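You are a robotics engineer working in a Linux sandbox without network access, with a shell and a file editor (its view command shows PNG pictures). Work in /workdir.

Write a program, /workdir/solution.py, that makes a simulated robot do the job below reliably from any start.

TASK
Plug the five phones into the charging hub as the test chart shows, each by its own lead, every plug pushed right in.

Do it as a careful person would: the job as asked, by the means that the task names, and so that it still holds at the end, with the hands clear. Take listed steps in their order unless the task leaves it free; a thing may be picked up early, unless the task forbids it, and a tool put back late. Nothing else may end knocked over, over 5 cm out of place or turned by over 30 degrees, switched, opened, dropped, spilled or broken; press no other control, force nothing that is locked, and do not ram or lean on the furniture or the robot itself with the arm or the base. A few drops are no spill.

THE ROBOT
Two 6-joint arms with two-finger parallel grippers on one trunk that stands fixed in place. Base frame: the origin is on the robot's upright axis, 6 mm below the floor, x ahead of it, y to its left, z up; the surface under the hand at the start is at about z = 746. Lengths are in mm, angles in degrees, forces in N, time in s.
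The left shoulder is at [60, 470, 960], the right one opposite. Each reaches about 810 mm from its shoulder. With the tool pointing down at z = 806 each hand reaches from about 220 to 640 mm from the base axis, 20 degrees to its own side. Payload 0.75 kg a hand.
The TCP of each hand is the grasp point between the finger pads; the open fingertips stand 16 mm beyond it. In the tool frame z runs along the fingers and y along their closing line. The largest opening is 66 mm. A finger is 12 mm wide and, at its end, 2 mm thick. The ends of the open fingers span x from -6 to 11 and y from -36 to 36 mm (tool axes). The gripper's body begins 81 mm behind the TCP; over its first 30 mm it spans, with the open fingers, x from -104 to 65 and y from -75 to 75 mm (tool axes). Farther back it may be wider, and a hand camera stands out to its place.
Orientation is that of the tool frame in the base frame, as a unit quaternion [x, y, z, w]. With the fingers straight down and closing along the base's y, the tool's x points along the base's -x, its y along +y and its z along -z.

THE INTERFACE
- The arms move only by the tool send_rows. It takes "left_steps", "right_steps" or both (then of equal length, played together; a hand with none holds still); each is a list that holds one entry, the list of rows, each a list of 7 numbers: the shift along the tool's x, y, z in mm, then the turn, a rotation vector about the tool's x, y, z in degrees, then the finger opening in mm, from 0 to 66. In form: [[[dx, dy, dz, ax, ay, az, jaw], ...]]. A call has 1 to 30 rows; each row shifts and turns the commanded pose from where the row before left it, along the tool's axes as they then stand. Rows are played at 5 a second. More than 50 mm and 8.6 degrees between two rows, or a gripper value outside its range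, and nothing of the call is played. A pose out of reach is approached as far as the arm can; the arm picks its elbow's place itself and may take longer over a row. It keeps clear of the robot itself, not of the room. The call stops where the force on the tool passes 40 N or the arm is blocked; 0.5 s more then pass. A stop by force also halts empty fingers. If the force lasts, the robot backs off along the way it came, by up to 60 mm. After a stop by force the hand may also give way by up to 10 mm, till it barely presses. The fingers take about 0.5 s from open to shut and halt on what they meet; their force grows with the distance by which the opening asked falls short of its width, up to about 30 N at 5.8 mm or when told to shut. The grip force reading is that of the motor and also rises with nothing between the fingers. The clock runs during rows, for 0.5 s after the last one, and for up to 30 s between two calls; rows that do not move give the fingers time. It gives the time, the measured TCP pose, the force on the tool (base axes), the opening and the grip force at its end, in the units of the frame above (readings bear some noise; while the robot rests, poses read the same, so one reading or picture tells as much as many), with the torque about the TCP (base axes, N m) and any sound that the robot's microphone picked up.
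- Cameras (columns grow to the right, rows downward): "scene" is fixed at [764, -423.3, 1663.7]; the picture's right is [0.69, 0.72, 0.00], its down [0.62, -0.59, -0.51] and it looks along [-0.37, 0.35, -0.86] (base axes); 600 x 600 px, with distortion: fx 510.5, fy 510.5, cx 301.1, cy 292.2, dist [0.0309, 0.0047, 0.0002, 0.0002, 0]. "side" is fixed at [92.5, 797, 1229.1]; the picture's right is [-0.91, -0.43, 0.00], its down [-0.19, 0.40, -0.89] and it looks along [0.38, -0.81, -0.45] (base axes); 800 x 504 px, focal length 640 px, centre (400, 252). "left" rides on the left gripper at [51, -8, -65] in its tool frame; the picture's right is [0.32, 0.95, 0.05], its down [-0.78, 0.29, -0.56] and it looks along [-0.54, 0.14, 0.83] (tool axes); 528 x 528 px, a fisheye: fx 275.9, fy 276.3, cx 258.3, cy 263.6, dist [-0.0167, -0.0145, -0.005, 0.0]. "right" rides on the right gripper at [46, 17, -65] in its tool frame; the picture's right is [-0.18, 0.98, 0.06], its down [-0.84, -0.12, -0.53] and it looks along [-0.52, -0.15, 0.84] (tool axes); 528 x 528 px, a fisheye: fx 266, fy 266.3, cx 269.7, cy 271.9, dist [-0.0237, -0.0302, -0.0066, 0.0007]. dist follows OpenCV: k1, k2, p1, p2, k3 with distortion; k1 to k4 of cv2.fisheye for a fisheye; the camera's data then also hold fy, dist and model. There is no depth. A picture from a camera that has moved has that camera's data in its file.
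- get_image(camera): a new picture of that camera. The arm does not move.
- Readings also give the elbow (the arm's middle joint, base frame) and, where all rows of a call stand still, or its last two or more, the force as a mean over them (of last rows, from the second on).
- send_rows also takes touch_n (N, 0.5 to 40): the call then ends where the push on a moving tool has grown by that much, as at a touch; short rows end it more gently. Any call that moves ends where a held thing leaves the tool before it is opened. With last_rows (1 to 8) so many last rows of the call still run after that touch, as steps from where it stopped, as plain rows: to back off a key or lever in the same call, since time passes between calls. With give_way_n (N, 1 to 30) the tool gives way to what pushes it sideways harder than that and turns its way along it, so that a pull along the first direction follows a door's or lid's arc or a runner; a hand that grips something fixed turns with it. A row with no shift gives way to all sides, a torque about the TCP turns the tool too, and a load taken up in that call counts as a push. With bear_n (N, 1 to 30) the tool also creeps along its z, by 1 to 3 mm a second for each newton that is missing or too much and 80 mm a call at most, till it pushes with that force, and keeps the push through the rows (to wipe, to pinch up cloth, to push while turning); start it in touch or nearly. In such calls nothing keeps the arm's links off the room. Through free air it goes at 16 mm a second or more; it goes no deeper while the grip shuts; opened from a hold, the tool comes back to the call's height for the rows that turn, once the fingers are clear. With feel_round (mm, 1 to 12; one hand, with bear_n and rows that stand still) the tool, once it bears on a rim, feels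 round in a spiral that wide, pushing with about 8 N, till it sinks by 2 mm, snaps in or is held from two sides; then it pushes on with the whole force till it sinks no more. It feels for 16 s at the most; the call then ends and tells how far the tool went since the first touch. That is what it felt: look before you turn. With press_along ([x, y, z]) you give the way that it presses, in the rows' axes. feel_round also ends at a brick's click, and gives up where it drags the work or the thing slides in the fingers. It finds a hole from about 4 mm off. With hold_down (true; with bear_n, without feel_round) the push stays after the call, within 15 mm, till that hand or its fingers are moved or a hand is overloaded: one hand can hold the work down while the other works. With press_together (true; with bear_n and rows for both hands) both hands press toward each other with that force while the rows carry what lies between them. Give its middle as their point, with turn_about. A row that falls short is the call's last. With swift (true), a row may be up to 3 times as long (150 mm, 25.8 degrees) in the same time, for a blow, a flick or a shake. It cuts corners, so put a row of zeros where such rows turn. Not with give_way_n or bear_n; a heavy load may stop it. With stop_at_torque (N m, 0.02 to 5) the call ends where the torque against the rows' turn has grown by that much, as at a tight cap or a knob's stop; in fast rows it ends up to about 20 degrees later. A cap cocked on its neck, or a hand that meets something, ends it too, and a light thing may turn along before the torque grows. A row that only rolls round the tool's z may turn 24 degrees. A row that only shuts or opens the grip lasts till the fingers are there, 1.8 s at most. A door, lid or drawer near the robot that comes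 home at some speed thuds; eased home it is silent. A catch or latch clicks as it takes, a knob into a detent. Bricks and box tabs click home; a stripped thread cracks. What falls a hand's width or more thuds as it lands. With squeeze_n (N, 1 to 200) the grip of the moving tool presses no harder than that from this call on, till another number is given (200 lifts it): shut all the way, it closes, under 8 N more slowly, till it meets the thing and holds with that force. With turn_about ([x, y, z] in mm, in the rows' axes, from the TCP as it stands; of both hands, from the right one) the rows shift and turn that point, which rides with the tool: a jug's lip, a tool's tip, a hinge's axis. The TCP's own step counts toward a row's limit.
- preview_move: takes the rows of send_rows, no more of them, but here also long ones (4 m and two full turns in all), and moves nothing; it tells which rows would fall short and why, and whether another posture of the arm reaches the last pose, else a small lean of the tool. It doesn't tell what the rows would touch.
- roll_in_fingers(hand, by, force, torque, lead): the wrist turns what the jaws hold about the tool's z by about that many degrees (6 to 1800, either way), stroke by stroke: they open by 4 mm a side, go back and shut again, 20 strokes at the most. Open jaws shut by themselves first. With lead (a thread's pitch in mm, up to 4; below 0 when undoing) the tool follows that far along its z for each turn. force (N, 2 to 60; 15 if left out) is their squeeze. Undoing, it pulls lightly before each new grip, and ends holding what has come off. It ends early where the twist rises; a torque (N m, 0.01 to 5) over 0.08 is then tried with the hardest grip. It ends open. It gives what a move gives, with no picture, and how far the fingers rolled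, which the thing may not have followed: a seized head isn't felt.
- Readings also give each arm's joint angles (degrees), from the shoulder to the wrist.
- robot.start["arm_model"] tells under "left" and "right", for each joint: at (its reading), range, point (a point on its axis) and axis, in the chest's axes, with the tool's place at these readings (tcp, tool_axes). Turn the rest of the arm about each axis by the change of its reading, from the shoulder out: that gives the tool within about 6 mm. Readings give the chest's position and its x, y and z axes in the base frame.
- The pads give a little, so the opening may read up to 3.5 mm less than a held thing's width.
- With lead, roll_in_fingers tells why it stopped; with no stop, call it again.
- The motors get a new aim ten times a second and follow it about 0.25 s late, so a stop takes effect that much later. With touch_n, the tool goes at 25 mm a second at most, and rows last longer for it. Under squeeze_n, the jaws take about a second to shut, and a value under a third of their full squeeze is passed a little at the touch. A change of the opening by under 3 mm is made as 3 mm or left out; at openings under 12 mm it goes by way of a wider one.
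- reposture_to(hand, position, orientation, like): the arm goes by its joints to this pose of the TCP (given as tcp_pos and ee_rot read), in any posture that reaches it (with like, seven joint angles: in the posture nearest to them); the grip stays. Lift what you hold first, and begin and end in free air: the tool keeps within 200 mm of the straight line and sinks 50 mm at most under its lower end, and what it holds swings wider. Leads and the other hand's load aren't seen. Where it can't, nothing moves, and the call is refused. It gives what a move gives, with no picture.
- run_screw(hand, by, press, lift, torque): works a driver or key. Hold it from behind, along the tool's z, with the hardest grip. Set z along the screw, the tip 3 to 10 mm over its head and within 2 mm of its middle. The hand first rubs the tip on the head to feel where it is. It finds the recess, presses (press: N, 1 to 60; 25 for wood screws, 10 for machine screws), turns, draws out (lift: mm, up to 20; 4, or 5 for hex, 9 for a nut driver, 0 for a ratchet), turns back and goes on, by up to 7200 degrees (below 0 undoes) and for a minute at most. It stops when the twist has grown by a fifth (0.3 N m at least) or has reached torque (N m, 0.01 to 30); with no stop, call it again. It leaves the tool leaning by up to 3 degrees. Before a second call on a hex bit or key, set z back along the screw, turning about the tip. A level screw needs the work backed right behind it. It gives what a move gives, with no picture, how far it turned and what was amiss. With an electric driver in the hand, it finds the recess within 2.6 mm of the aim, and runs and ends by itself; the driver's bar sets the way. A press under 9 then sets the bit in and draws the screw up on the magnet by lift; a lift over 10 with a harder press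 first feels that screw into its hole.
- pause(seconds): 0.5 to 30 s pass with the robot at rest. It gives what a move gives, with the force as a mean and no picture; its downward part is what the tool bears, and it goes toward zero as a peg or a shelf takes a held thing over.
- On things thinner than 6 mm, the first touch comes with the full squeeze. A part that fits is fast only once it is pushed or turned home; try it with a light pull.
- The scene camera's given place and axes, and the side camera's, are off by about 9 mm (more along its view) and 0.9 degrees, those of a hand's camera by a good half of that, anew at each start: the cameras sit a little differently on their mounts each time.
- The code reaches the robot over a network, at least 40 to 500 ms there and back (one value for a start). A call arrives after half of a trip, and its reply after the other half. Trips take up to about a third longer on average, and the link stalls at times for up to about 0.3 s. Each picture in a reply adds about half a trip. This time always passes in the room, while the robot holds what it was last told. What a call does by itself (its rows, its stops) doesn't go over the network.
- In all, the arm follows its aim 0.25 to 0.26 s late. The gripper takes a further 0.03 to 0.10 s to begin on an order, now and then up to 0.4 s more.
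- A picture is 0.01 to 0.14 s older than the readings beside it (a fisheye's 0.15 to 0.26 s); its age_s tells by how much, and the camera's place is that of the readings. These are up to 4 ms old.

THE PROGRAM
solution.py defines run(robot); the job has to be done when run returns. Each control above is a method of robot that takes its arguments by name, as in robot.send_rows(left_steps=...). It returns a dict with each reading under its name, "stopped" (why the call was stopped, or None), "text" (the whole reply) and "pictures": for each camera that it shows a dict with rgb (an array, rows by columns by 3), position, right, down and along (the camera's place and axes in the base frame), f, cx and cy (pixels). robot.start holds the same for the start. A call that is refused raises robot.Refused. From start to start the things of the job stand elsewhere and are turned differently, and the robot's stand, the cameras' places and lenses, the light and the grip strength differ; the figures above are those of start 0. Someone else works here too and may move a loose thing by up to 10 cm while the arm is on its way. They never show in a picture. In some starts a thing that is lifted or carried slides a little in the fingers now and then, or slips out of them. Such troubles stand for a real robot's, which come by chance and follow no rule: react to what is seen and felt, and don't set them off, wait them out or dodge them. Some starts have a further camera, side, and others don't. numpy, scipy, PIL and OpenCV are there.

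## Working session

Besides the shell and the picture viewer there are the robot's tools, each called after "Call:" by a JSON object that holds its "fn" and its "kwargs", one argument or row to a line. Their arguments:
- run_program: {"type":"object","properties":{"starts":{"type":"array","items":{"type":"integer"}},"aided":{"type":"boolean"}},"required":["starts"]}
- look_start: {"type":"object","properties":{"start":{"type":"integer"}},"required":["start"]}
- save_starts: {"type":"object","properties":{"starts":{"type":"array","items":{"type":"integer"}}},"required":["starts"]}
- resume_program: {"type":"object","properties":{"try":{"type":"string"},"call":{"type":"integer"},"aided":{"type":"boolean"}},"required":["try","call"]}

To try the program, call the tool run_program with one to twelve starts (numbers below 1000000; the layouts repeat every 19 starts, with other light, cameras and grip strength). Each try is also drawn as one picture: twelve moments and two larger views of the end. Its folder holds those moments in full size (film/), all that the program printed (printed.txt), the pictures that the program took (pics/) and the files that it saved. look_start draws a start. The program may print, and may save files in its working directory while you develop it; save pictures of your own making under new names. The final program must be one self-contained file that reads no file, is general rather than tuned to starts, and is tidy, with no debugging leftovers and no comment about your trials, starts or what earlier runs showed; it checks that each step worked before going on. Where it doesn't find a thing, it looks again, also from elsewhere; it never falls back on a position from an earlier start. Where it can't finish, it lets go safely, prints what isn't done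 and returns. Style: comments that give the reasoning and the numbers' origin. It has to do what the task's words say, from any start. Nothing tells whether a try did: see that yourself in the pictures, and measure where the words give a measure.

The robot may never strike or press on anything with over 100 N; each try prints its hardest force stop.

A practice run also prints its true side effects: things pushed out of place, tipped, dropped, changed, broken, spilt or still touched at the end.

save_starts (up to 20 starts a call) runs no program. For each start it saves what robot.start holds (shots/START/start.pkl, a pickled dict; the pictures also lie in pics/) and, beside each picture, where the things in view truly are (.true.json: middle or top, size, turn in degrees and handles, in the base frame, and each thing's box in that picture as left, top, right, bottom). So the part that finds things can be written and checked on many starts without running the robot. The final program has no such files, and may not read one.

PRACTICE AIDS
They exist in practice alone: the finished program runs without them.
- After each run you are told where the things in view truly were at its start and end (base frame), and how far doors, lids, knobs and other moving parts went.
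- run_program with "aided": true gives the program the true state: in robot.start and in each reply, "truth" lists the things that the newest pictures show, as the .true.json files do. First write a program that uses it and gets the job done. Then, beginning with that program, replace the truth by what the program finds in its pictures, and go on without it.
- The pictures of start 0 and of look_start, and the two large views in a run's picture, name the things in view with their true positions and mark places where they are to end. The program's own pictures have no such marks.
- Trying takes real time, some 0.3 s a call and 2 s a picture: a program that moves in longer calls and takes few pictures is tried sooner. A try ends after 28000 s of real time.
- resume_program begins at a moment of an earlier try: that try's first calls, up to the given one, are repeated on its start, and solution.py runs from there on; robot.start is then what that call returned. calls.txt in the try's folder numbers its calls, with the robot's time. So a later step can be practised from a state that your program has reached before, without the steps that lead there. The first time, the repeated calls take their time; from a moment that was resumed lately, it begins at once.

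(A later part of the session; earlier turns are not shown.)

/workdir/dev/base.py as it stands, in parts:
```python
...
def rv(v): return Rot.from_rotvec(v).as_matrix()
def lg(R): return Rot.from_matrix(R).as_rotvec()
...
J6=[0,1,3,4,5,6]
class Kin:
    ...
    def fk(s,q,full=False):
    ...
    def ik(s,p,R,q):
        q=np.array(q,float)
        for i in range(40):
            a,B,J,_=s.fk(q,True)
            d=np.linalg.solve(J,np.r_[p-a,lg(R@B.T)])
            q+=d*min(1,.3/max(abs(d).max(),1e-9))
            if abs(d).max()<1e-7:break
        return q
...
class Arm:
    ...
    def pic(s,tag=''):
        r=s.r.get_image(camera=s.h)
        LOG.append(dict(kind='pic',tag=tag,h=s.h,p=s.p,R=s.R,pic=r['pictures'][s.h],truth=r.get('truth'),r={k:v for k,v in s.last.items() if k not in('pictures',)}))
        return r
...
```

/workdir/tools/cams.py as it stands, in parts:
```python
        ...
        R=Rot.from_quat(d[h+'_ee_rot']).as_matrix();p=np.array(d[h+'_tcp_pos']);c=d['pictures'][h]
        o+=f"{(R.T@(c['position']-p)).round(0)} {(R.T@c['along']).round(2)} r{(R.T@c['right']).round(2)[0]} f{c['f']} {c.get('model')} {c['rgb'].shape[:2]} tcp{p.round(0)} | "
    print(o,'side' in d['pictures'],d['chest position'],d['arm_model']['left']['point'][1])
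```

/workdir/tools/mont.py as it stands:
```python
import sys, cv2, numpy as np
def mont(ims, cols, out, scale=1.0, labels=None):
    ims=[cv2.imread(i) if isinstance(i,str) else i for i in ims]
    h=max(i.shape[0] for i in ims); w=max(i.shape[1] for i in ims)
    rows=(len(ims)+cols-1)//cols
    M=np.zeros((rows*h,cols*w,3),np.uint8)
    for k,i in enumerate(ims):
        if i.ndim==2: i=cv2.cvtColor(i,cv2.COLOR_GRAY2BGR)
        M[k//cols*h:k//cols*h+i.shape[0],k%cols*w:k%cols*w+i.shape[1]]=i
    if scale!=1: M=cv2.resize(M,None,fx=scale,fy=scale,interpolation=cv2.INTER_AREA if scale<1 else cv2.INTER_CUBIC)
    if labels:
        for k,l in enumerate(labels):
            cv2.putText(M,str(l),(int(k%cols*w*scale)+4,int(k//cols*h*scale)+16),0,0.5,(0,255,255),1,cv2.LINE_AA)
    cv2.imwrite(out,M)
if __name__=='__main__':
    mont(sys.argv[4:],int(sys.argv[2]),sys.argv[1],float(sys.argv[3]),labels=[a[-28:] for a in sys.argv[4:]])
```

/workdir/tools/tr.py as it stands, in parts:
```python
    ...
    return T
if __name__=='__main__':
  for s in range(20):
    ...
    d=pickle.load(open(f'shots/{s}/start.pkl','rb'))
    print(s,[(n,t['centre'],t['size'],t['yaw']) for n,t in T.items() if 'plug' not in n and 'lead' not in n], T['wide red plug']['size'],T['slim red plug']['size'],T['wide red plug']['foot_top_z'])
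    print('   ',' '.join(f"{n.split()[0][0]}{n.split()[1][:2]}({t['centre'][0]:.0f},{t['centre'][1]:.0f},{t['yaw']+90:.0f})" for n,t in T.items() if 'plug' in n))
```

```bash
cd /workdir; cat > dev/an1.py <<'E'
from base import *
import sys
for run in sys.argv[1:]:
  st,LOG=pickle.load(open(f'/workdir/runs/{run}/log.pkl','rb'))
  for h in('left','right'):
    k=Kin(st,h);E=[];T=[];Q=[]
    for e in LOG:
        if e['kind']!='move' or e['h']!=h:continue
        r=e['r'];qr=np.radians(r[h+'_joint angles'])[J6]
        q=k.ik(np.array(r[h+'_tcp_pos']),Rot.from_quat(r[h+'_ee_rot']).as_matrix(),qr);qc=k.ik(e['p'],e['R'],q)
        J=k.fk(q,True)[2];tau=J.T@np.r_[np.array(r.get(h+'_mean force',r[h+'_wrist_force']))/1000,r[h+'_torque']]
        E.append(np.degrees(qc-q));T.append(tau);Q.append(np.degrees(q))
        if run==sys.argv[1] and h=='left' and len(E)>24:print(np.degrees(q).round(2),np.degrees(qc-q).round(2),tau.round(2))
    E=np.array(E);T=np.array(T)
    print(run,h,'K',[np.polyfit(np.radians(E[:,j]),T[:,j],1).round(2) for j in range(6)],'\n',E.min(0).round(2),E.max(0).round(2))
E
cd dev; python3 an1.py 003_start3 003_start2 003_start5
```

```text
[ 61.51  36.91  84.24 -16.68  55.19  73.82] [ -0.51   3.67 -11.27   6.59   7.23  -5.51] [-0.1   0.92  0.3   0.07 -0.16  0.01]
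[56.51 52.39 49.86 -4.85 75.65 60.44] [ -0.7   15.32 -30.19   4.89  16.98  -1.68] [-0.02  0.63  1.52  0.05  1.21  0.02]
[50.69 40.79 76.3  -4.82 61.02 55.89] [ -0.2    5.24 -12.22   4.86   8.9   -2.47] [ 0.03 -0.21 -1.42 -0.03 -0.98  0.03]
[44.41 30.01 95.58 -4.86 51.76 50.27] [ 0.35  4.32 -9.49  4.9   7.85 -2.57] [-0.03  0.15 -1.02 -0.07 -0.69  0.  ]
[ 48.82  23.65 110.96 -30.67  29.23  56.68] [  0.31   2.83  -7.72  12.03   5.39 -10.66] [-0.04  0.21 -0.94 -0.09 -0.46  0.02]
[ 57.05  34.67  89.52 -30.56  47.01  79.21] [ -0.27   5.02 -10.83   8.97   6.27  -7.74] [-0.14 -0.01  0.9   0.05  0.57 -0.07]
[46.24 35.74 70.39 -4.15 70.96 50.43] [ -0.36   8.73 -15.25   4.18   9.46  -1.6 ] [-0.1   0.1   1.23  0.02  0.96  0.  ]
[52.26 66.19 11.58 -4.29 98.94 54.4 ] [-0.36  1.37  0.    4.32  1.93  0.46] [-0.09 -0.27  0.11 -0.    0.46 -0.05]
[62.83 31.16 82.11 -5.31 65.88 67.89] [ -1.3    5.04 -11.94   5.35   7.76  -3.43] [ 0.11 -0.12 -1.37 -0.01 -0.94 -0.01]
[62.36 38.05 84.38 -5.89 55.18 68.21] [-0.83  4.54 -9.53  5.94  7.39 -3.76] [ 0.04 -0.65 -0.54  0.01 -0.13 -0.02]
[63.45 38.14 84.68 -6.06 55.06 68.39] [-0.42  4.45 -9.82  6.1   7.52 -3.93] [ 0.02 -0.71 -0.56 -0.07 -0.09  0.  ]
[63.77 38.12 84.69 -6.07 55.08 68.48] [-0.24  4.46 -9.83  6.11  7.49 -4.02] [-0.12 -0.51 -0.35 -0.08 -0.03 -0.  ]
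[63.34 38.18 84.59 -5.92 55.15 68.42] [-0.81  4.4  -9.73  5.97  7.42 -3.97] [ 0.18 -0.52 -0.52  0.02 -0.2   0.02]
[62.38 38.12 85.03 -6.01 54.58 68.47] [ -0.85   4.46 -10.17   6.05   8.    -4.01] [ 0.2  -0.42 -0.6   0.1  -0.25  0.04]
[61.29 38.17 84.97 -5.95 55.04 68.24] [ -0.76   4.42 -10.11   5.99   7.53  -3.78] [-0.   -0.15 -0.36 -0.   -0.16  0.02]
[60.6  38.19 84.89 -5.61 55.05 67.94] [ -0.57   4.4  -10.03   5.66   7.52  -3.48] [ 0.06 -0.16 -0.05  0.03 -0.01  0.01]
[60.25 38.22 84.85 -5.91 55.32 68.08] [-0.72  4.37 -9.99  5.95  7.25 -3.62] [ 0.08  0.04  0.54 -0.03  0.32 -0.06]
[60.83 38.19 84.9  -5.89 54.72 68.34] [ -0.3    4.4  -10.04   5.94   7.85  -3.88] [-0.01 -0.11 -0.04 -0.04  0.04 -0.02]
[61.96 38.15 85.02 -6.   54.54 68.51] [ -0.43   4.43 -10.16   6.05   8.03  -4.05] [-0.2  -0.54 -0.49 -0.09 -0.14 -0.01]
[61.9  39.58 85.05 -5.97 54.88 68.47] [ -0.37   4.51 -10.19   6.02   7.69  -4.01] [-0.14  0.04  0.77 -0.02  0.54 -0.  ]
[61.94 40.2  85.01 -5.84 54.85 68.47] [ -0.41   4.38 -10.15   5.89   7.72  -4.01] [ 0.04  0.05  0.96  0.02  0.7  -0.01]
[61.94 40.22 85.01 -6.03 54.89 68.57] [ -0.41   3.36 -10.15   6.08   7.68  -4.12] [-0.07  0.68  0.56  0.01  0.16 -0.04]
[61.97 39.57 85.   -5.89 55.09 68.61] [ -0.44   3.02 -10.14   5.94   7.48  -4.15] [-0.04  0.83  0.21  0.1  -0.14  0.05]
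[61.95 38.38 84.86 -5.89 55.13 68.41] [ -0.42   3.21 -10.     5.94   7.44  -3.95] [ 0.01  0.3  -0.77 -0.02 -0.68  0.03]
[61.98 37.73 84.95 -5.97 55.04 68.58] [ -0.45   3.36 -10.09   6.02   7.53  -4.13] [-0.15  0.34 -0.73 -0.   -0.62  0.04]
[61.94 37.28 84.99 -5.77 55.11 68.19] [ -0.41   3.31 -10.13   5.82   7.46  -3.73] [ 0.06  0.4  -0.69 -0.02 -0.61 -0.01]
[61.95 37.23 85.31 -5.92 54.79 68.3 ] [ -0.42   4.35 -10.45   5.96   7.78  -3.84] [-0.15 -0.06 -0.24 -0.03 -0.16 -0.01]
[61.96 38.01 85.27 -6.17 54.74 68.49] [ -0.43   4.58 -10.41   6.22   7.83  -4.03] [-0.21 -0.21  0.33 -0.02  0.31  0.  ]
[61.95 38.13 86.03 -5.92 54.72 68.48] [-0.42  4.45 -9.67  5.97  7.85 -4.02] [ 0.07 -0.65 -0.57 -0.02 -0.19 -0.03]
[61.92 38.35 86.39 -5.85 54.81 68.43] [-0.39  4.24 -9.53  5.89  7.76 -3.98] [-0.02 -0.65 -0.55 -0.12 -0.1  -0.04]
[61.96 38.38 86.41 -5.87 54.51 68.5 ] [ -0.43   4.21 -10.55   5.92   8.06  -4.04] [-0.04  0.12  0.69  0.    0.47 -0.  ]
[61.94 38.43 85.51 -6.03 54.9  68.41] [ -0.42   4.16 -10.65   6.08   7.68  -3.95] [-0.22  0.36  1.03 -0.01  0.58  0.02]
[61.96 38.41 84.6  -5.92 54.85 68.56] [ -0.43   4.17 -10.74   5.97   7.72  -4.1 ] [-0.09  0.46  1.02 -0.01  0.53 -0.03]
[61.99 38.47 84.25 -6.17 54.8  68.6 ] [ -0.46   4.12 -10.89   6.22   7.77  -4.15] [-0.18  0.57  1.1   0.07  0.56  0.07]
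[61.95 38.44 84.23 -6.06 54.63 68.51] [ -0.42   4.14 -11.37   6.11   7.94  -4.05] [-0.05  0.79  0.97  0.    0.42 -0.03]
[61.98 38.43 84.35 -6.12 54.63 68.58] [ -0.45   4.16 -10.49   6.17   7.94  -4.12] [-0.01 -0.06 -0.44  0.01 -0.33 -0.  ]
[61.99 38.43 85.17 -6.01 54.38 68.57] [ -0.46   4.16 -10.31   6.06   8.19  -4.11] [ 0.15 -0.4  -0.89 -0.01 -0.47  0.01]
[61.96 38.41 85.16 -4.49 54.71 68.34] [ -0.43   4.18 -10.3    6.04   7.86  -3.89] [ 0.1  -0.15 -0.35  0.03 -0.22  0.02]
[61.94 38.42 85.19 -4.05 54.71 68.31] [ -0.41   4.16 -10.33   6.1    7.86  -3.85] [-0.05 -0.07  0.07 -0.03  0.05  0.01]
[61.98 38.43 85.19 -4.75 54.57 68.4 ] [ -0.45   4.16 -10.33   5.79   8.    -3.94] [-0.13 -0.11 -0.2   0.04 -0.04  0.07]
[61.96 38.46 85.1  -5.66 54.9  68.31] [ -0.43   4.13 -10.24   5.7    7.67  -3.85] [0.02 0.15 0.26 0.08 0.13 0.02]
[61.93 38.43 85.18 -6.8  54.67 68.26] [ -0.4    4.16 -10.32   5.84   7.9   -3.8 ] [ 0.08  0.07  0.04  0.01  0.02 -0.01]
[61.96 38.42 85.16 -7.23 54.67 68.3 ] [ -0.43   4.17 -10.3    5.78   7.91  -3.84] [-0.02 -0.27 -0.34  0.   -0.13  0.01]
[61.95 38.42 85.18 -8.1  54.84 68.66] [ -0.42   4.17 -10.32   6.14   7.73  -4.2 ] [ 0.04  0.07  0.33  0.06  0.18 -0.01]
[61.93 38.38 85.23 -7.19 54.54 68.6 ] [ -0.4    4.21 -10.37   6.23   8.03  -4.14] [-0.1  -0.07 -0.17 -0.03 -0.12  0.03]
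[61.98 38.45 85.15 -6.18 54.69 68.76] [ -0.45   4.14 -10.29   6.23   7.88  -4.3 ] [-0.1   0.11  0.03 -0.05 -0.04  0.03]
[61.93 38.37 85.24 -6.02 55.85 68.57] [ -0.4    4.22 -10.38   6.07   8.22  -4.11] [-0.05 -0.1  -0.56 -0.09 -0.38 -0.02]
[61.95 38.45 85.13 -5.98 56.38 68.54] [ -0.42   4.13 -10.28   6.03   8.19  -4.08] [-0.06 -0.3  -0.84 -0.06 -0.5   0.02]
[62.   38.4  85.17 -5.88 56.19 68.42] [ -0.47   4.19 -10.31   5.92   7.38  -3.96] [-0.15 -0.11  0.17 -0.04  0.18 -0.01]
[61.97 38.38 85.25 -5.99 54.59 68.53] [ -0.44   4.21 -10.39   6.04   7.98  -4.07] [-0.01 -0.36 -0.56  0.03 -0.24  0.04]
[61.95 38.44 85.09 -6.29 54.09 68.82] [ -0.42   4.14 -10.23   6.34   7.48  -4.36] [ 0.1  -0.03  0.19  0.02  0.19 -0.03]
[61.95 38.41 85.2  -6.26 53.66 68.71] [ -0.42   4.18 -10.34   6.31   7.42  -4.25] [-0.2   0.08  0.57 -0.02  0.42  0.06]
[61.89 38.39 85.22 -6.09 52.44 68.37] [ -0.36   4.19 -10.36   6.13   8.13  -3.91] [ 0.07 -0.06 -0.22  0.   -0.13  0.03]
[61.92 38.45 85.09 -5.94 53.7  68.49] [ -0.39   4.13 -10.23   5.98   7.87  -4.03] [-0.17 -0.04  0.18 -0.07  0.12  0.  ]
[61.96 38.39 85.23 -6.12 54.55 68.59] [ -0.43   4.19 -10.37   6.17   8.02  -4.14] [-0.14 -0.1   0.08  0.06  0.06  0.03]
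[61.89 38.41 85.2  -5.82 54.58 69.16] [ -0.36   4.17 -10.34   5.87   7.99  -3.2 ] [-0.11 -0.12 -0.03 -0.11  0.01 -0.06]
[61.88 38.42 85.17 -5.71 54.67 69.99] [ -0.35   4.16 -10.32   5.75   7.9   -3.54] [-0.18  0.08  0.29 -0.04  0.2  -0.  ]
[61.93 38.46 85.1  -5.73 55.05 69.47] [ -0.4    4.13 -10.25   5.78   7.52  -4.01] [-0.01  0.24  0.86  0.09  0.51  0.04]
[61.97 38.48 85.11 -6.17 54.98 69.18] [ -0.44   4.11 -10.25   6.21   7.59  -4.73] [-0.19 -0.07  0.29  0.03  0.26  0.05]
[61.92 38.4  85.19 -5.7  54.94 67.38] [ -0.39   4.19 -10.34   5.75   7.64  -3.92] [-0.06  0.27  0.65  0.02  0.34  0.  ]
[61.97 38.42 85.14 -5.88 55.01 67.06] [ -0.44   4.17 -10.29   5.92   7.56  -4.11] [-0.09  0.23  0.6   0.02  0.32  0.05]
[61.95 38.44 85.1  -5.87 55.01 66.7 ] [ -0.42   4.15 -10.24   5.92   7.56  -4.24] [-0.09  0.21  0.24 -0.02  0.13  0.02]
[61.91 38.42 85.17 -5.78 54.52 67.09] [ -0.38   4.17 -10.31   5.83   8.05  -3.63] [-0.01 -0.28 -0.5  -0.1  -0.2  -0.05]
[61.92 38.46 85.1  -5.83 54.94 68.03] [ -0.39   4.12 -10.24   5.88   7.63  -3.57] [-0.12  0.24  0.47 -0.    0.24 -0.01]
[62.82 30.02 81.46 -5.47 68.46 68.11] [ -1.29   5.05 -13.23   5.51   8.26  -3.64] [0.04 0.8  0.5  0.06 0.   0.05]
[ 10.64 -21.36 124.58  -0.5   71.79  10.84] [ 3.88  7.57 -8.12  0.51  5.59  3.63] [-0.   -0.21 -1.06  0.06 -0.57  0.03]
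003_start3 left K [array([-1.36, -0.04]), array([-0.82,  0.09]), array([-0.18, -0.  ]), array([-0.17,  0.01]), array([-0.58,  0.08]), array([-0.15, -0.01])] 
 [ -1.3   -1.63 -30.19  -0.62  -0.77 -10.66] [ 3.88 15.32  0.8  12.03 16.98  3.63]
003_start3 right K [array([-7.96, -0.02]), array([-8.07, -0.03]), array([-37.72,  -0.45]), array([-0.54, -0.01]), array([12.78, -0.09]), array([-1.06, -0.02])] 
 [-0.54 -1.41 -4.27 -1.36 -0.59 -1.71] [0.32 2.11 0.85 1.03 2.22 1.22]
003_start2 left K [array([-0.12,  0.02]), array([-0.83,  0.19]), array([0.83, 0.17]), array([-0.09,  0.03]), array([-1.11,  0.2 ]), array([-0.09, -0.01])] 
 [ -2.61  -1.48 -35.09  -0.9   -1.55 -21.91] [ 5.65 19.22  2.77 24.45 21.72  4.71]
003_start2 right K [array([-1.2 ,  0.03]), array([-1.55,  0.16]), array([-0.41, -0.04]), array([-0.59,  0.01]), array([-0.1 ,  0.07]), array([-0.55,  0.01])] 
 [ -0.73  -1.52 -21.53  -1.33  -0.59  -3.07] [ 3.81 10.82  0.45  3.27 12.46  3.43]
003_start5 left K [array([-1.47, -0.  ]), array([-0.45,  0.13]), array([0.58, 0.19]), array([-0.23,  0.04]), array([-0.93,  0.24]), array([-0.11, -0.01])] 
 [ -1.22  -1.63 -35.31  -0.45  -0.9  -16.7 ] [ 5.58 19.21  1.23 20.07 21.93  4.57]
003_start5 right K [array([-0.18,  0.03]), array([-0.4 ,  0.19]), array([0.22, 0.13]), array([ 0.09, -0.  ]), array([-0.43,  0.18]), array([-0.21,  0.01])] 
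 [ -0.33  -1.4  -54.74  -1.26  -0.81 -10.34] [ 7.3  24.84  0.82 14.31 36.32  5.83]
```

```bash
cd /workdir/dev; cat > an2.py <<'E'
from base import *
import sys
for run in sys.argv[1:]:
  st,LOG=pickle.load(open(f'/workdir/runs/{run}/log.pkl','rb'))
  for h in('left','right'):
    prev=np.zeros(3);i=0
    for e in LOG:
        if e['kind']!='move' or e['h']!=h:continue
        r=e['r'];i+=1
        d=np.array(r[h+'_tcp_pos'])-e['p']
        ex=[l for l in r['text'].split('\n') if not l.startswith(('time_s','left_','right_','chest','left joints allow','right joints allow'))]
        if np.linalg.norm(d-prev)>18 or ex: print(run,h,i,e['p'].round(),d.round(1),r[h+'_joint angles'],ex)
        prev=d
E
python3 an2.py 003_start3 003_start2 003_start5 | cut -c1-420 | head -40
```

```text
003_start3 left 22 [335. -80. 782.] [-0.4 22.  -5.9] [61.2, 70.9, 0.0, 24.1, 3.8, 87.2, 64.0] ['left hand out of reach, approached as far as the arm can: row 2 (row 2: joint 2 at its end (1 is at the shoulder); short by 26.0 mm and 5.0 degrees)']
003_start3 left 26 [397. -26. 832.] [-6.2 26.1  0.7] [56.5, 52.3, 0.0, 50.0, -4.8, 75.5, 60.5] []
003_start3 left 33 [305.  19. 882.] [ -7.9  27.2 -14.2] [62.8, 31.1, 0.0, 82.2, -5.3, 65.7, 67.9] []
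003_start3 left 90 [ 330.  400. 1000.] [-18.4  24.4  -6.5] [10.6, -21.4, 0.0, 124.6, -0.4, 71.8, 10.7] []
003_start3 right 14 [ 591. -318.  879.] [-3.2 -0.6 -1.7] [14.8, 63.2, 0.0, 21.1, 3.4, 108.5, -17.9] ['right hand out of reach, approached as far as the arm can: row 5 (row 5: the arm is stretched; short by 4.0 mm and 1.0 degrees)']
003_start2 left 1 [ 330.  200. 1000.] [ 1.1  0.4 -2.7] [44.9, 5.6, 0.0, 95.1, -0.1, 79.6, 45.1] ['head pan, tilt: [-0.6, 55.2]']
003_start2 left 2 [478. 439. 861.] [-5.3 -3.7 -1.9] [1.7, 22.0, 0.0, 99.7, 7.4, 61.1, 42.4] ['head pan, tilt: [-0.6, 55.2]']
003_start2 left 3 [557. 320. 898.] [-2.3  2.3 -0.3] [15.4, 31.1, 0.0, 76.4, 3.5, 65.6, -32.4] ['head pan, tilt: [-0.6, 55.2]']
003_start2 left 4 [432. 403. 876.] [ 1.8 -4.6 -3.7] [8.6, 20.6, 0.0, 99.9, 4.3, 70.8, 1.7] ['head pan, tilt: [-0.6, 55.2]']
003_start2 left 5 [401. 288. 916.] [-0.8  0.9 -5.1] [35.1, 13.7, 0.0, 102.6, -14.6, 68.9, 19.0] ['head pan, tilt: [-0.6, 55.2]']
003_start2 left 6 [590. 389. 897.] [-0.6 -3.2 -1.9] [14.4, 48.0, 0.0, 47.7, -14.7, 92.4, -8.7] ['head pan, tilt: [-0.6, 55.2]']
003_start2 left 7 [479. 255. 905.] [ 1.4 -0.5 -6.6] [31.0, 33.9, 0.0, 72.3, -9.3, 83.7, 60.7] ['head pan, tilt: [-0.6, 55.2]']
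003_start2 left 8 [360. 346. 890.] [ 0.4 -2.9 -1. ] [28.2, -0.4, 0.0, 126.2, -11.8, 48.0, -8.0] ['head pan, tilt: [-0.6, 55.2]']
003_start2 left 9 [498. 287. 924.] [-2.2 -1.8 -0.8] [25.8, 28.0, 0.0, 76.6, -6.9, 78.6, 27.4] ['head pan, tilt: [-0.6, 55.2]']
003_start2 left 10 [387. 410. 910.] [ 3.3 -3.  -3. ] [11.1, 11.3, 0.0, 106.7, -0.6, 75.2, 38.8] ['head pan, tilt: [-0.6, 55.2]']
003_start2 left 11 [398. 248. 925.] [-1.   2.8 -0.3] [38.2, 10.4, 0.0, 103.8, -11.8, 62.3, 79.5] ['head pan, tilt: [-0.6, 55.2]']
003_start2 left 12 [419. 232. 907.] [-0.3 -2.8  4.4] [36.3, 12.6, 0.0, 103.9, -6.3, 52.3, 61.3] ['head pan, tilt: [-0.6, 55.2]']
003_start2 left 13 [404. 371. 921.] [-0.  -3.2 -3.9] [11.4, 9.5, 0.0, 106.8, 10.1, 69.8, 53.5] ['head pan, tilt: [-0.6, 55.2]']
003_start2 left 14 [574. 323. 902.] [-1.2  1.6 -1.1] [18.9, 32.2, 0.0, 74.7, -9.1, 63.4, -24.1] ['head pan, tilt: [-0.6, 55.2]']
003_start2 left 15 [557. 425. 908.] [-0.7 -3.6 -9.7] [0.9, 30.3, 0.0, 78.2, 12.6, 69.2, -29.2] ['head pan, tilt: [-0.6, 55.2]']
003_start2 left 16 [350. 122. 888.] [0.9 3.7 0. ] [49.9, 23.9, 0.0, 90.0, -0.3, 66.0, 56.1] ['head pan, tilt: [-0.6, 55.2]']
003_start2 left 17 [365. -27. 888.] [2.6 0.4 1. ] [58.3, 57.9, 0.0, 28.2, -0.5, 94.1, 64.4] ['head pan, tilt: [-0.6, 55.2]']
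003_start2 left 18 [365.  74. 818.] [ 0.5 -1.1 -7.6] [52.7, 40.2, 0.0, 77.6, -0.5, 63.0, 58.9] ['head pan, tilt: [-0.6, 55.2]']
003_start2 left 19 [370.  74. 774.] [ 2.7 -4.6  5.8] [52.2, 43.6, 0.0, 77.9, -0.6, 57.8, 58.5] ['head pan, tilt: [-0.6, 55.2]']
003_start2 left 20 [385.  25. 768.] [4.3 2.2 0.9] [53.5, 53.7, 0.0, 59.9, -0.5, 66.5, 59.8] ['head pan, tilt: [-0.6, 55.2]']
003_start2 left 21 [390. -24. 768.] [ 4.4  0.6 -0.9] [56.0, 68.4, 0.0, 30.7, -0.5, 81.1, 62.2] ['head pan, tilt: [-0.6, 55.2]']
003_start2 left 22 [395. -74. 778.] [-2.  47.2 -9.7] [56.0, 70.5, 0.0, 26.3, 0.2, 83.8, 62.2] ['left hand out of reach, approached as far as the arm can: row 1 (row 1: joint 2 at its end (1 is at the shoulder); short by 23.0 mm and 4.0 degrees)', 'head pan, tilt: [-0.6, 55.2]']
003_start2 left 23 [383.  -5. 788.] [ -4.7  50.5 -20.5] [56.3, 47.4, 0.0, 73.4, -10.3, 56.3, 38.7] ['head pan, tilt: [-0.6, 55.2]']
003_start2 left 24 [379.  35. 788.] [ -8.5  45.9 -19.3] [54.8, 41.4, 0.0, 85.3, -10.8, 49.9, 96.8] ['head pan, tilt: [-0.6, 55.2]']
003_start2 left 25 [400.  27. 828.] [-11.5  50.  -17.8] [56.8, 37.4, 0.0, 85.4, -22.3, 51.3, 76.3] ['head pan, tilt: [-0.6, 55.2]']
003_start2 left 26 [455. -18. 828.] [-15.6  45.4   1.3] [52.1, 52.0, 0.0, 51.7, -8.5, 71.5, 60.6] ['head pan, tilt: [-0.6, 55.2]']
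003_start2 left 27 [456.  63. 818.] [-14.7  45.2  -5.6] [46.2, 40.9, 0.0, 76.3, -8.6, 58.1, 56.7] ['head pan, tilt: [-0.6, 55.2]']
003_start2 left 28 [448. 143. 818.] [-14.2  45.2  -4.9] [39.8, 30.7, 0.0, 95.3, -8.7, 48.3, 51.5] ['head pan, tilt: [-0.6, 55.2]']
003_start2 left 29 [448. 143. 818.] [-11.1  49.   -4.3] [43.5, 25.2, 0.0, 111.1, -40.9, 26.1, 63.5] ['head pan, tilt: [-0.6, 55.2]']
003_start2 left 30 [456.  63. 818.] [-11.   49.1   4. ] [52.0, 35.5, 0.0, 89.8, -36.9, 44.4, 82.6] ['head pan, tilt: [-0.6, 55.2]']
003_start2 left 31 [494.  87. 878.] [-24.9  46.6   5.7] [42.1, 35.4, 0.0, 71.9, -7.6, 67.1, 51.1] ['head pan, tilt: [-0.6, 55.2]']
003_start2 left 32 [505. -12. 878.] [-22.   48.4   7.1] [48.3, 59.0, 0.0, 27.3, -7.6, 88.5, 54.1] ['head pan, tilt: [-0.6, 55.2]']
003_start2 left 33 [360.  23. 878.] [-19.8  46.4 -24.3] [58.6, 31.6, 0.0, 84.7, -10.0, 60.8, 69.2] ['head pan, tilt: [-0.6, 55.2]']
003_start2 left 34 [360.  23. 798.] [ -8.1  42.7 -10.1] [57.6, 38.9, 0.0, 85.9, -11.1, 50.9, 70.1] ['head pan, tilt: [-0.6, 55.2]']
003_start2 left 35 [348.  15. 798.] [ -3.7  46.1 -12. ] [58.6, 39.0, 0.0, 86.1, -11.3, 50.7, 70.4] ['head pan, tilt: [-0.6, 55.2]']Traceback (most recent call last):
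  File "/workdir/dev/an2.py", line 12, in <module>
    if np.linalg.norm(d-prev)>18 or ex: print(run,h,i,e['p'].round(),d.round(1),r[h+'_joint angles'],ex)
                                        ~~~~~^^^^^^^^^^^^^^^^^^^^^^^^^^^^^^^^^^^^^^^^^^^^^^^^^^^^^^^^^^^
BrokenPipeError: [Errno 32] Broken pipe
```

```bash
cd /workdir/dev; cat > show.py <<'E'
import sys,pickle,cv2,numpy as np
sys.path.insert(0,'/workdir/tools')
from mont import mont
st,LOG=pickle.load(open(f'/workdir/runs/{sys.argv[1]}/log.pkl','rb'))
P=[e for e in LOG if e['kind']=='pic'];print(len(P))
idx=eval(sys.argv[4])
mont([cv2.rotate(P[i]['pic']['rgb'][:,:,::-1].copy(),cv2.ROTATE_180) for i in idx],int(sys.argv[2]),'/workdir/v/a.png',float(sys.argv[3]),labels=[f"{i} {P[i]['h']} {P[i]['tag']}" for i in idx])
E
python3 show.py 003_start3 3 1.2 "[100,102,104,107,109,113]"
```

```text
116
```

View /workdir/v/a.png

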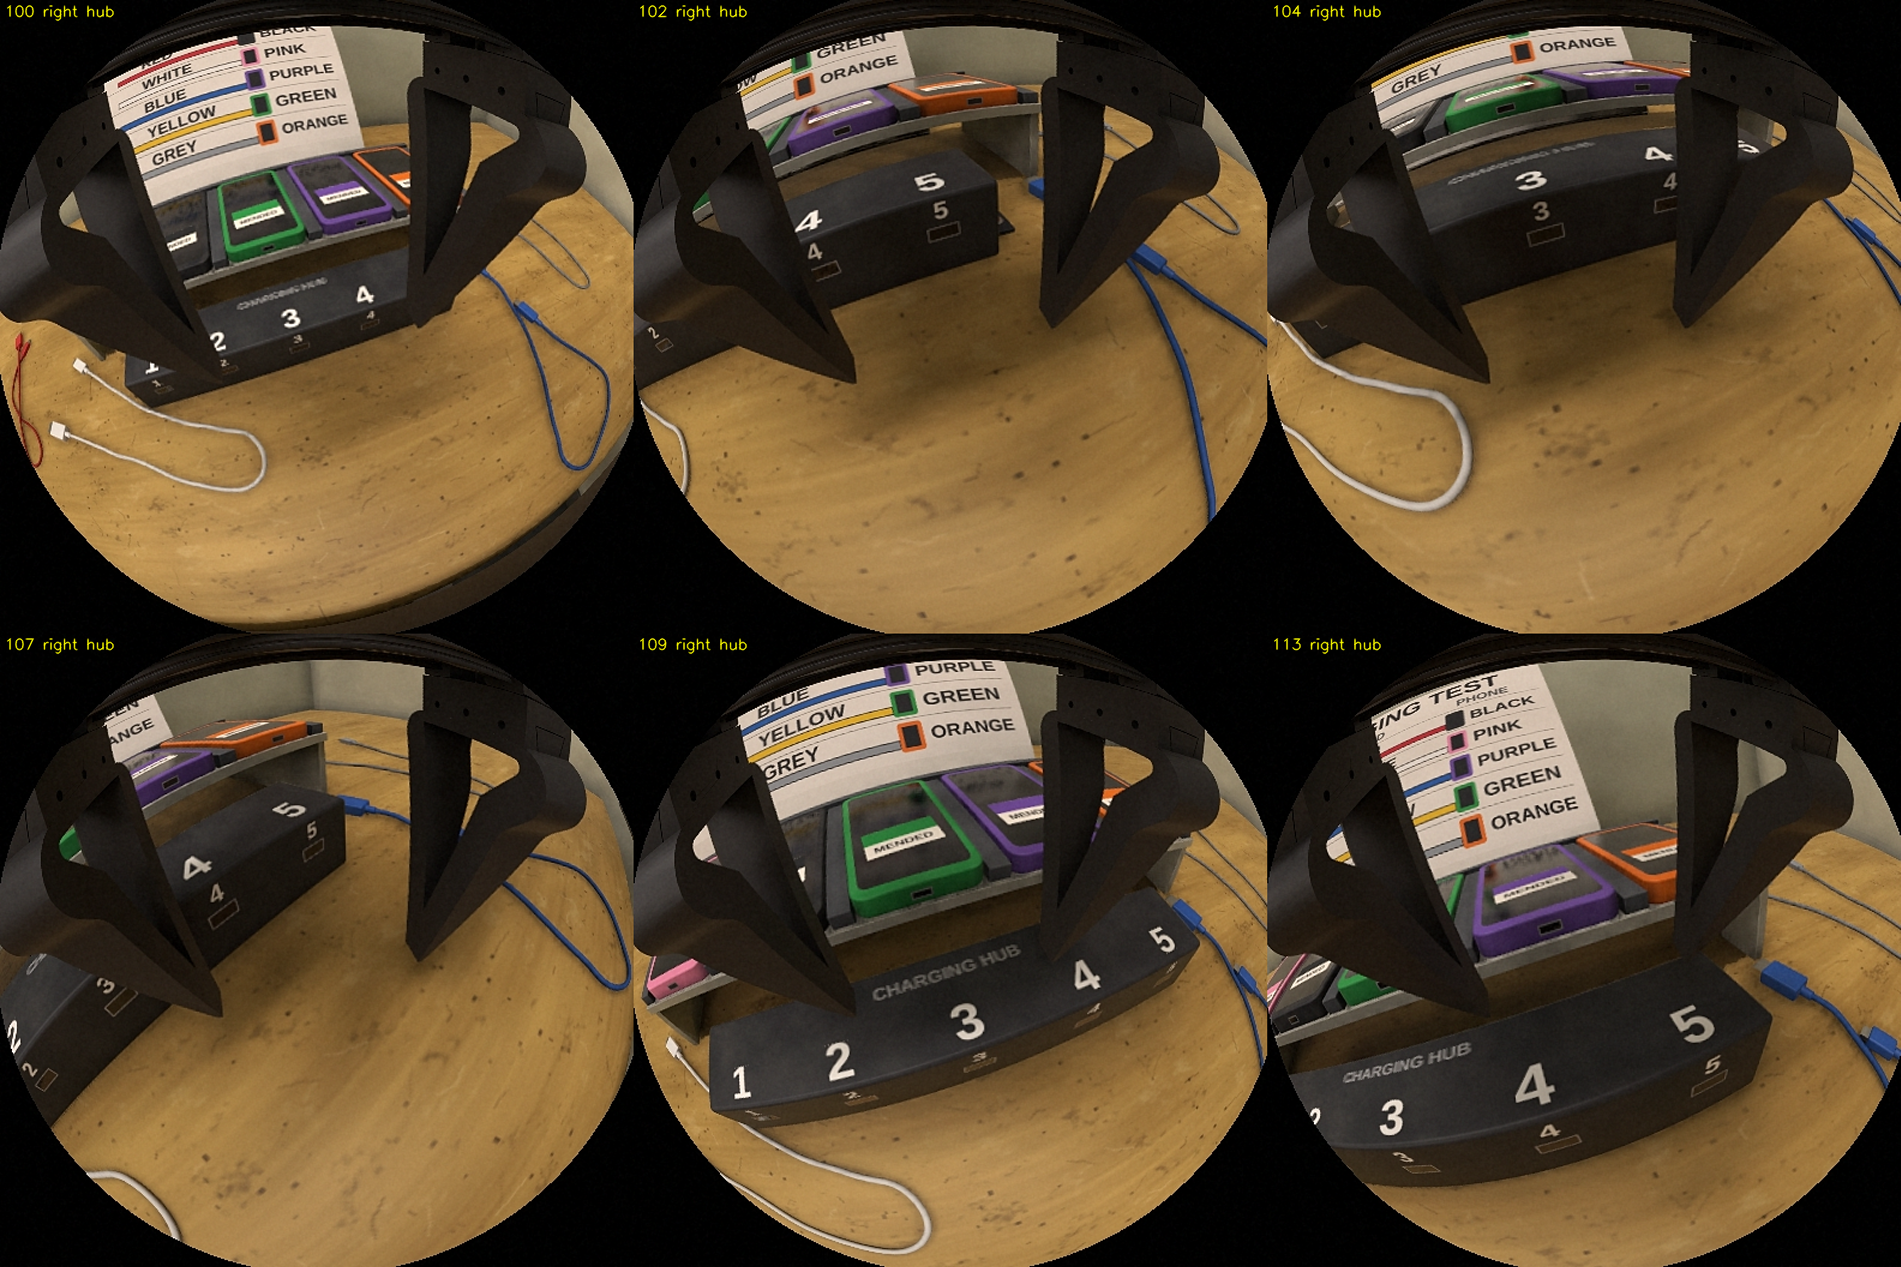

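```bash
cd /workdir/dev; cat > sfm.py <<'E'
from base import *
import cv2
class Cam:
    def __init__(s,pic):
        s.f=np.array([pic['f'],pic.get('fy',pic['f'])]);s.c=np.array([pic['cx'],pic['cy']]);s.k=np.array(pic['dist'],float)
        s.t=np.array(pic['position'],float);s.R=Rot.from_matrix(np.array([pic['right'],pic['down'],pic['along']]).T).as_matrix()
        s.rgb=pic['rgb']
    def dist(s,th):
        t2=th*th;k=s.k;return th*(1+t2*(k[0]+t2*(k[1]+t2*(k[2]+t2*k[3]))))
    def proj(s,P):
        X=(P-s.t)@s.R;r=np.hypot(X[...,0],X[...,1])+1e-9;th=np.minimum(np.arctan2(r,X[...,2]),1.25)
        return X[...,:2]*(s.dist(th)/r)[...,None]*s.f+s.c,th
    def rays(s,uv):
        m=(uv-s.c)/s.f;d=np.linalg.norm(m,axis=-1)+1e-12
        T=np.linspace(0,1.25,2000);th=np.interp(d,s.dist(T),T)
        return np.concatenate([m*(np.sin(th)/d)[...,None],np.cos(th)[...,None]],-1)
def grid(z):
    x,y=np.meshgrid(np.arange(180,800.),np.arange(-600,600.),indexing='ij');return np.stack([x,y,0*x+z],-1)
def prep(c):
    g=c.rgb.astype(np.float32);b=cv2.GaussianBlur(g,(0,0),1.5)
    m=((b[...,0]>1.4*b[...,2])&(b[...,0]>60)&(b[...,1]>.55*b[...,0])).astype(np.uint8)
    m=cv2.erode(cv2.morphologyEx(m,cv2.MORPH_CLOSE,np.ones((2,2))),np.ones((7,7))).astype(np.float32)
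    c.l=np.log(g[...,0]+g[...,1]+10);c.m=m
def ortho(c,G):
    uv,th=c.proj(G);uv=uv.astype(np.float32)
    d=G-c.t;r2=(d**2).sum(-1);fp=r2/abs(d[...,2])/c.f[0]
    m=(cv2.remap(c.m,uv[...,0],uv[...,1],1)>.99)&(th<1.0)&(fp<1.8);m=m.astype(np.float32)
    l=cv2.remap(cv2.GaussianBlur(c.l,(0,0),max(.3,.4/fp.min())),uv[...,0],uv[...,1],cv2.INTER_CUBIC)
    f=lambda s:cv2.GaussianBlur(l*m,(0,0),s)/(cv2.GaussianBlur(m,(0,0),s)+1e-4)
    return (f(.8)-f(4))*m,m
def match(A,B,mA,mB,S,w=14,thr=.6):
    ok=cv2.blur(mA*mB,(2*w+1,2*w+1))>.95;out=[]
    ok[:w+S+1]=0;ok[-w-S-1:]=0;ok[:,:w+S+1]=0;ok[:,-w-S-1:]=0
    I=np.argwhere(ok[::20,::20])*20
    if len(I)>60:I=I[np.random.permutation(len(I))[:60]]
    for i,j in I:
        r=cv2.matchTemplate(B[i-w-S:i+w+S+1,j-w-S:j+w+S+1],A[i-w:i+w+1,j-w:j+w+1],cv2.TM_CCOEFF_NORMED)
        a,b=np.unravel_index(r.argmax(),r.shape)
        if r[a,b]<thr or min(a,b)==0 or max(a,b)==2*S:continue
        g=np.array([r[a+1,b]-r[a-1,b],r[a,b+1]-r[a,b-1]])/2;x=(r[a+1,b+1]+r[a-1,b-1]-r[a+1,b-1]-r[a-1,b+1])/4
        H=np.array([[r[a+1,b]+r[a-1,b]-2*r[a,b],x],[x,r[a,b+1]+r[a,b-1]-2*r[a,b]]])
        if np.linalg.eigvalsh(H)[1]>-.03:continue
        d=-np.linalg.solve(H,g);out.append([i,j,i+a-S+d[0],j+b-S+d[1]])
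    return np.array(out)
def skew(v):
    S=np.zeros(v.shape[:-1]+(3,3));S[...,0,1]=-v[...,2];S[...,0,2]=v[...,1];S[...,1,2]=-v[...,0];return S-np.swapaxes(S,-1,-2)
def hit(c,r,z):
    d=r@c.R.T;v=d*((z-c.t[2])/d[:,2])[:,None]
    Pm=np.zeros((len(r),2,3));Pm[:,0,0]=Pm[:,1,1]=1;Pm[:,:,2]=-d[:,:2]/d[:,2:]
    return (c.t+v)[:,:2],np.concatenate([Pm,-Pm@skew(v)],2)
def ba(C,M,z,P0):
    n=len(C)
    for it in range(8):
        H=np.zeros((6*n,6*n));g=np.zeros(6*n);R=[]
        for i,j,a,b in M:
            pa,Ja=hit(C[i],a,z);pb,Jb=hit(C[j],b,z);r=pa-pb;R.append(r)
            hs=(C[i].t[2]+C[j].t[2]-2*z);Ja[:,:,2]-=r/hs;Jb[:,:,2]+=r/hs
            w=1/(1+(r**2).sum(1)/(.3 if it>2 else 5)**2)/.2**2
            J=np.concatenate([Ja,-Jb],2);ix=np.r_[6*i:6*i+6,6*j:6*j+6]
            H[np.ix_(ix,ix)]+=np.einsum('n,nki,nkj->ij',w,J,J);g[ix]+=np.einsum('n,nki,nk->i',w,J,r)
        H0=H.copy()
        for i,c in enumerate(C):
            W=np.array([1/10**2]*3+[1/.1**2]*3);H[6*i:6*i+6,6*i:6*i+6]+=np.diag(W);g[6*i:6*i+6]+=W*np.r_[c.t-P0[i][0],lg(c.R@P0[i][1].T)]
        d=-np.linalg.solve(H,g).reshape(n,6)
        for c,x in zip(C,d):c.t=c.t+x[:3];c.R=rv(x[3:])@c.R
    R=np.concatenate(R);print('matches',len(R),'med',np.median(np.linalg.norm(R,axis=1)))
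    return H0
if __name__=='__main__':
  for run in sys.argv[1:]:
    st,LOG=pickle.load(open(f'/workdir/runs/{run}/log.pkl','rb'))
    P=[e for e in LOG if e['kind']=='pic'];C=[Cam(e['pic']) for e in P];P0=[(c.t,c.R) for c in C]
    z=np.median([t['foot_top_z'][0] for t in st['truth'] if 'plug' in t['name']]);G=grid(z)
    for c in C:prep(c)
    for S in(30,4,2):
        O=[[a.astype(np.float16) for a in ortho(c,G)] for c in C];M=[]
        sm=np.array([o[1][::10,::10].ravel() for o in O],np.float32);ov=sm@sm.T
        for i in range(len(C)):
            sc=ov[i]*np.random.uniform(.2,1,len(C))*np.array([.3 if e['tag'][0]=='j' and P[i]['tag'][0]!='j' else 1 for e in P]);sc[i]=0
            for j in np.argsort(-sc)[:8]:
                m=match(*[a.astype(np.float32) for a in(O[i][0],O[j][0],O[i][1],O[j][1])],S)
                if len(m)<8:continue
                if S>10:
                    Hh,inl=cv2.findHomography(m[:,:2],m[:,2:],cv2.RANSAC,1.2)
                    if Hh is None or inl.sum()<9:continue
                    m=m[inl.ravel()>0]
                X=lambda a:np.c_[a+[180,-600],np.full(len(a),z)]
                M.append((i,j,(X(m[:,:2])-C[i].t)@C[i].R,(X(m[:,2:])-C[j].t)@C[j].R))
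        H=ba(C,M,z,P0)
    pickle.dump(([(c.t,c.R) for c in C],P0,H,M,z),open(f'/workdir/runs/{run}/sfm.pkl','wb'))
    if run==sys.argv[1]:
      for i,c in enumerate(C):
        if P[i]['tag'][0]!='j':print(i,P[i]['h'],P0[i][0].round(),(c.t-P0[i][0]).round(1),np.degrees(lg(c.R@P0[i][1].T)).round(2),np.sqrt(np.diag(np.linalg.pinv(H[6*i:6*i+6,6*i:6*i+6]))[:3]).round(2))
E
time python3 sfm.py 003_start3 003_start2 003_start5
```

```text
matches 29398 med 0.1354064380452876
matches 32045 med 0.11666431760673288
matches 32035 med 0.11589032283455847
0 left [448. 398. 934.] [ 8.4  6.3 -2.5] [-0.9  -1.7   3.72] [0.04 0.04 0.02]
1 left [505. 357. 956.] [ 1.9 -4.4 -2.1] [-2.23 -1.5   3.34] [0.08 0.07 0.04]
2 left [393. 395. 947.] [ 3.8  2.2 -4.8] [-0.45 -1.85  3.61] [0.04 0.04 0.02]
3 left [340. 284. 973.] [-3.   0.7 -4.1] [-2.88 -2.15  2.82] [0.06 0.07 0.04]
4 left [542. 380. 966.] [ 4.  -1.4 -6.1] [-1.54 -3.07  2.33] [0.08 0.07 0.03]
5 left [441. 208. 955.] [-0.3  0.  -2.2] [-2.12 -2.27  2.89] [0.05 0.06 0.05]
6 left [304. 367. 948.] [-1.8  1.3 -4. ] [-3.13 -1.78  3.15] [0.08 0.07 0.06]
7 left [443. 266. 986.] [ 0.8 -1.8 -2.5] [-2.21 -2.02  2.98] [0.07 0.07 0.05]
8 left [360. 370. 979.] [ 3.9  6.2 -3.3] [-0.67 -2.23  3.39] [0.06 0.05 0.03]
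9 left [352. 206. 981.] [-1.1  2.4  1.9] [-3.46 -1.3   2.91] [0.08 0.1  0.06]
10 left [362. 201. 968.] [-1.   0.5  2.2] [-3.61 -0.84  3.02] [0.07 0.09 0.07]
11 left [385. 332. 993.] [ 4.4  6.2 -1.1] [-0.96 -1.33  3.77] [0.05 0.05 0.02]
12 left [516. 350. 958.] [ 1.8 -4.3 -3.2] [-2.99 -2.11  2.8 ] [0.09 0.08 0.05]
13 left [504. 448. 958.] [ 7.6 -1.2 -1.3] [-1.23 -1.2   3.63] [0.07 0.06 0.04]
14 left [247. 108. 954.] [ 2.6 -0.1 -0.9] [-2.83 -0.35  4.61] [0.13 0.06 0.03]
15 left [258. -44. 954.] [ 0.7 -1.7  0.2] [-2.93  0.25  4.23] [0.1  0.04 0.03]
16 left [260.  55. 878.] [ 2.7 -1.1 -1.7] [-2.83 -0.15  4.69] [0.08 0.03 0.03]
17 left [266.  54. 843.] [ 2.7 -1.7 -1.8] [-2.9  -0.17  4.73] [0.1  0.04 0.04]
18 left [279.   9. 835.] [ 2.2 -2.2 -1.8] [-2.91  0.05  4.65] [0.19 0.08 0.07]
19 left [281. -40. 834.] [ 1.3 -2.5 -1.2] [-2.96  0.22  4.48] [0.16 0.08 0.07]
20 left [287. -70. 842.] [ 0.3 -3.1 -0.4] [-2.7   0.    4.43] [0.08 0.04 0.03]
21 left [270.  32. 835.] [-0.3 -4.1 -2.8] [-3.13  0.04  4.46] [0.22 0.09 0.14]
22 left [277.  18. 836.] [ 3.5  0.7 -0.1] [-3.24 -0.13  4.52] [0.07 0.06 0.05]
23 left [274.  36. 863.] [ 2.1 -1.8  0.1] [-4.04  0.07  3.92] [0.13 0.08 0.06]
24 left [333. -14. 891.] [ 1.4 -2.5 -0.9] [-3.33 -0.55  4.09] [0.69 0.17 0.12]
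25 left [340.  66. 871.] [-10.8  -2.   -3.4] [-3.35 -1.93  3.17] [1.19 0.65 2.06]
26 left [337. 147. 874.] [-5.  -2.3 -1. ] [-3.17 -0.79  3.5 ] [0.12 0.14 0.13]
27 left [322. 171. 853.] [-7.4 -4.  -0.2] [-4.64  0.34  2.41] [0.13 0.14 0.18]
28 left [326.  68. 858.] [0. 0. 0.] [0. 0. 0.] [0. 0. 0.]
29 left [373.  88. 944.] [-6.1 -4.5 -0.2] [-3.01 -0.54  3.16] [0.31 0.22 0.36]
30 left [383. -11. 949.] [0. 0. 0.] [0. 0. 0.] [0. 0. 0.]
85 right [ 523. -199.  996.] [-1.6  0.9  7.4] [ 2.71  0.35 -2.88] [0.07 0.08 0.04]
86 right [ 502. -222.  951.] [1.  2.5 7.9] [ 2.54  0.36 -3.74] [0.05 0.05 0.03]
87 right [ 315. -376.  947.] [-8.5  2.6  2.8] [ 2.47 -0.1  -4.42] [0.06 0.05 0.03]
88 right [ 515. -330.  988.] [-5.3 -0.   4.4] [ 2.71 -0.37 -3.33] [0.06 0.06 0.03]
89 right [ 565. -252.  950.] [-0.1 -0.1  8.7] [ 2.77  0.22 -3.48] [0.05 0.05 0.03]
90 right [ 467. -236.  939.] [-3.6  2.   5.5] [ 2.83  0.39 -3.83] [0.06 0.05 0.05]
91 right [ 450. -385.  977.] [-6.1  1.6  4.2] [ 2.45 -0.55 -3.9 ] [0.05 0.05 0.02]
92 right [ 335. -252.  948.] [-3.3  5.9  7. ] [ 2.32  0.48 -4.38] [0.06 0.06 0.03]
93 right [ 538. -429.  984.] [-8.1 -6.   3.9] [ 2.59 -0.55 -3.46] [0.07 0.07 0.04]
94 right [ 479. -314.  932.] [-5.7  0.5  3.9] [ 2.44 -0.22 -3.76] [0.04 0.04 0.03]
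95 right [ 418. -404.  936.] [-9.1 -1.1  1.5] [ 2.56 -0.52 -4.2 ] [0.04 0.05 0.03]
96 right [ 554. -341.  958.] [-5.8 -6.4  5.8] [ 2.6  -0.81 -2.86] [0.06 0.05 0.02]
97 right [ 354. -350.  939.] [-6.6  0.4  4.3] [ 2.03  0.09 -4.47] [0.05 0.05 0.03]
98 right [ 447. -369.  967.] [-4.   0.3  6.7] [ 2.46 -0.24 -4.16] [0.04 0.05 0.02]
99 right [ 255. -176.  958.] [-5.6  7.5  6.6] [ 2.23  1.23 -4.19] [0.09 0.05 0.03]
100 right [249. -27. 954.] [-3.3  8.3  8. ] [ 2.03  1.76 -3.74] [0.08 0.04 0.02]
101 right [ 263. -122.  881.] [-4.1  8.5  5.8] [ 1.97  1.17 -4.51] [0.06 0.03 0.03]
102 right [ 269. -120.  845.] [-3.8  8.2  5. ] [ 1.98  1.16 -4.63] [0.08 0.04 0.05]
103 right [275. -75. 835.] [-3.1  8.6  5.7] [ 1.92  1.35 -4.46] [0.11 0.05 0.04]
104 right [273. -24. 837.] [-2.6  8.6  5.9] [ 1.92  1.42 -4.27] [0.07 0.04 0.04]
105 right [284.  28. 856.] [-1.1  8.2  8.2] [ 1.83  1.7  -3.71] [0.06 0.03 0.02]
106 right [272. -70. 848.] [-4.3  5.7  5.1] [ 1.91  1.42 -4.31] [0.07 0.03 0.03]
107 right [282. -55. 850.] [-0.5 10.2  6.3] [ 2.03  1.22 -4.43] [0.04 0.04 0.03]
108 right [279. -75. 876.] [-4.1  7.8  5. ] [ 2.27  1.33 -4.23] [0.1  0.07 0.04]
109 right [335. -19. 897.] [-1.4  6.5  6.8] [ 2.23  1.7  -3.68] [0.2  0.09 0.09]
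110 right [ 352. -100.  877.] [-2.6  5.9  5.9] [ 2.21  1.24 -4.17] [0.17 0.09 0.08]
111 right [ 355. -178.  881.] [-3.9  5.2  5.1] [ 2.32  0.7  -4.43] [0.1  0.08 0.06]
112 right [ 340. -207.  860.] [-5.6  2.8  2.3] [ 2.59  0.79 -4.52] [0.07 0.12 0.06]
113 right [ 333. -102.  864.] [0. 0. 0.] [0. 0. 0.] [0. 0. 0.]
114 right [ 392. -117.  950.] [-3.5  4.4  6.2] [ 2.44  1.01 -3.65] [0.21 0.2  0.21]
115 right [387. -17. 948.] [-1.9  4.2  7.3] [ 2.33  1.47 -2.93] [1.51 0.43 0.47]
matches 26436 med 0.1450863664090756
matches 26342 med 0.10530653590428468
matches 26609 med 0.10337374839822225
matches 28737 med 0.13341852566541507
matches 31597 med 0.09139829424904432
matches 31436 med 0.08976566406723879
real	3m7.109s
user	3m8.147s
sys	0m3.446s
```

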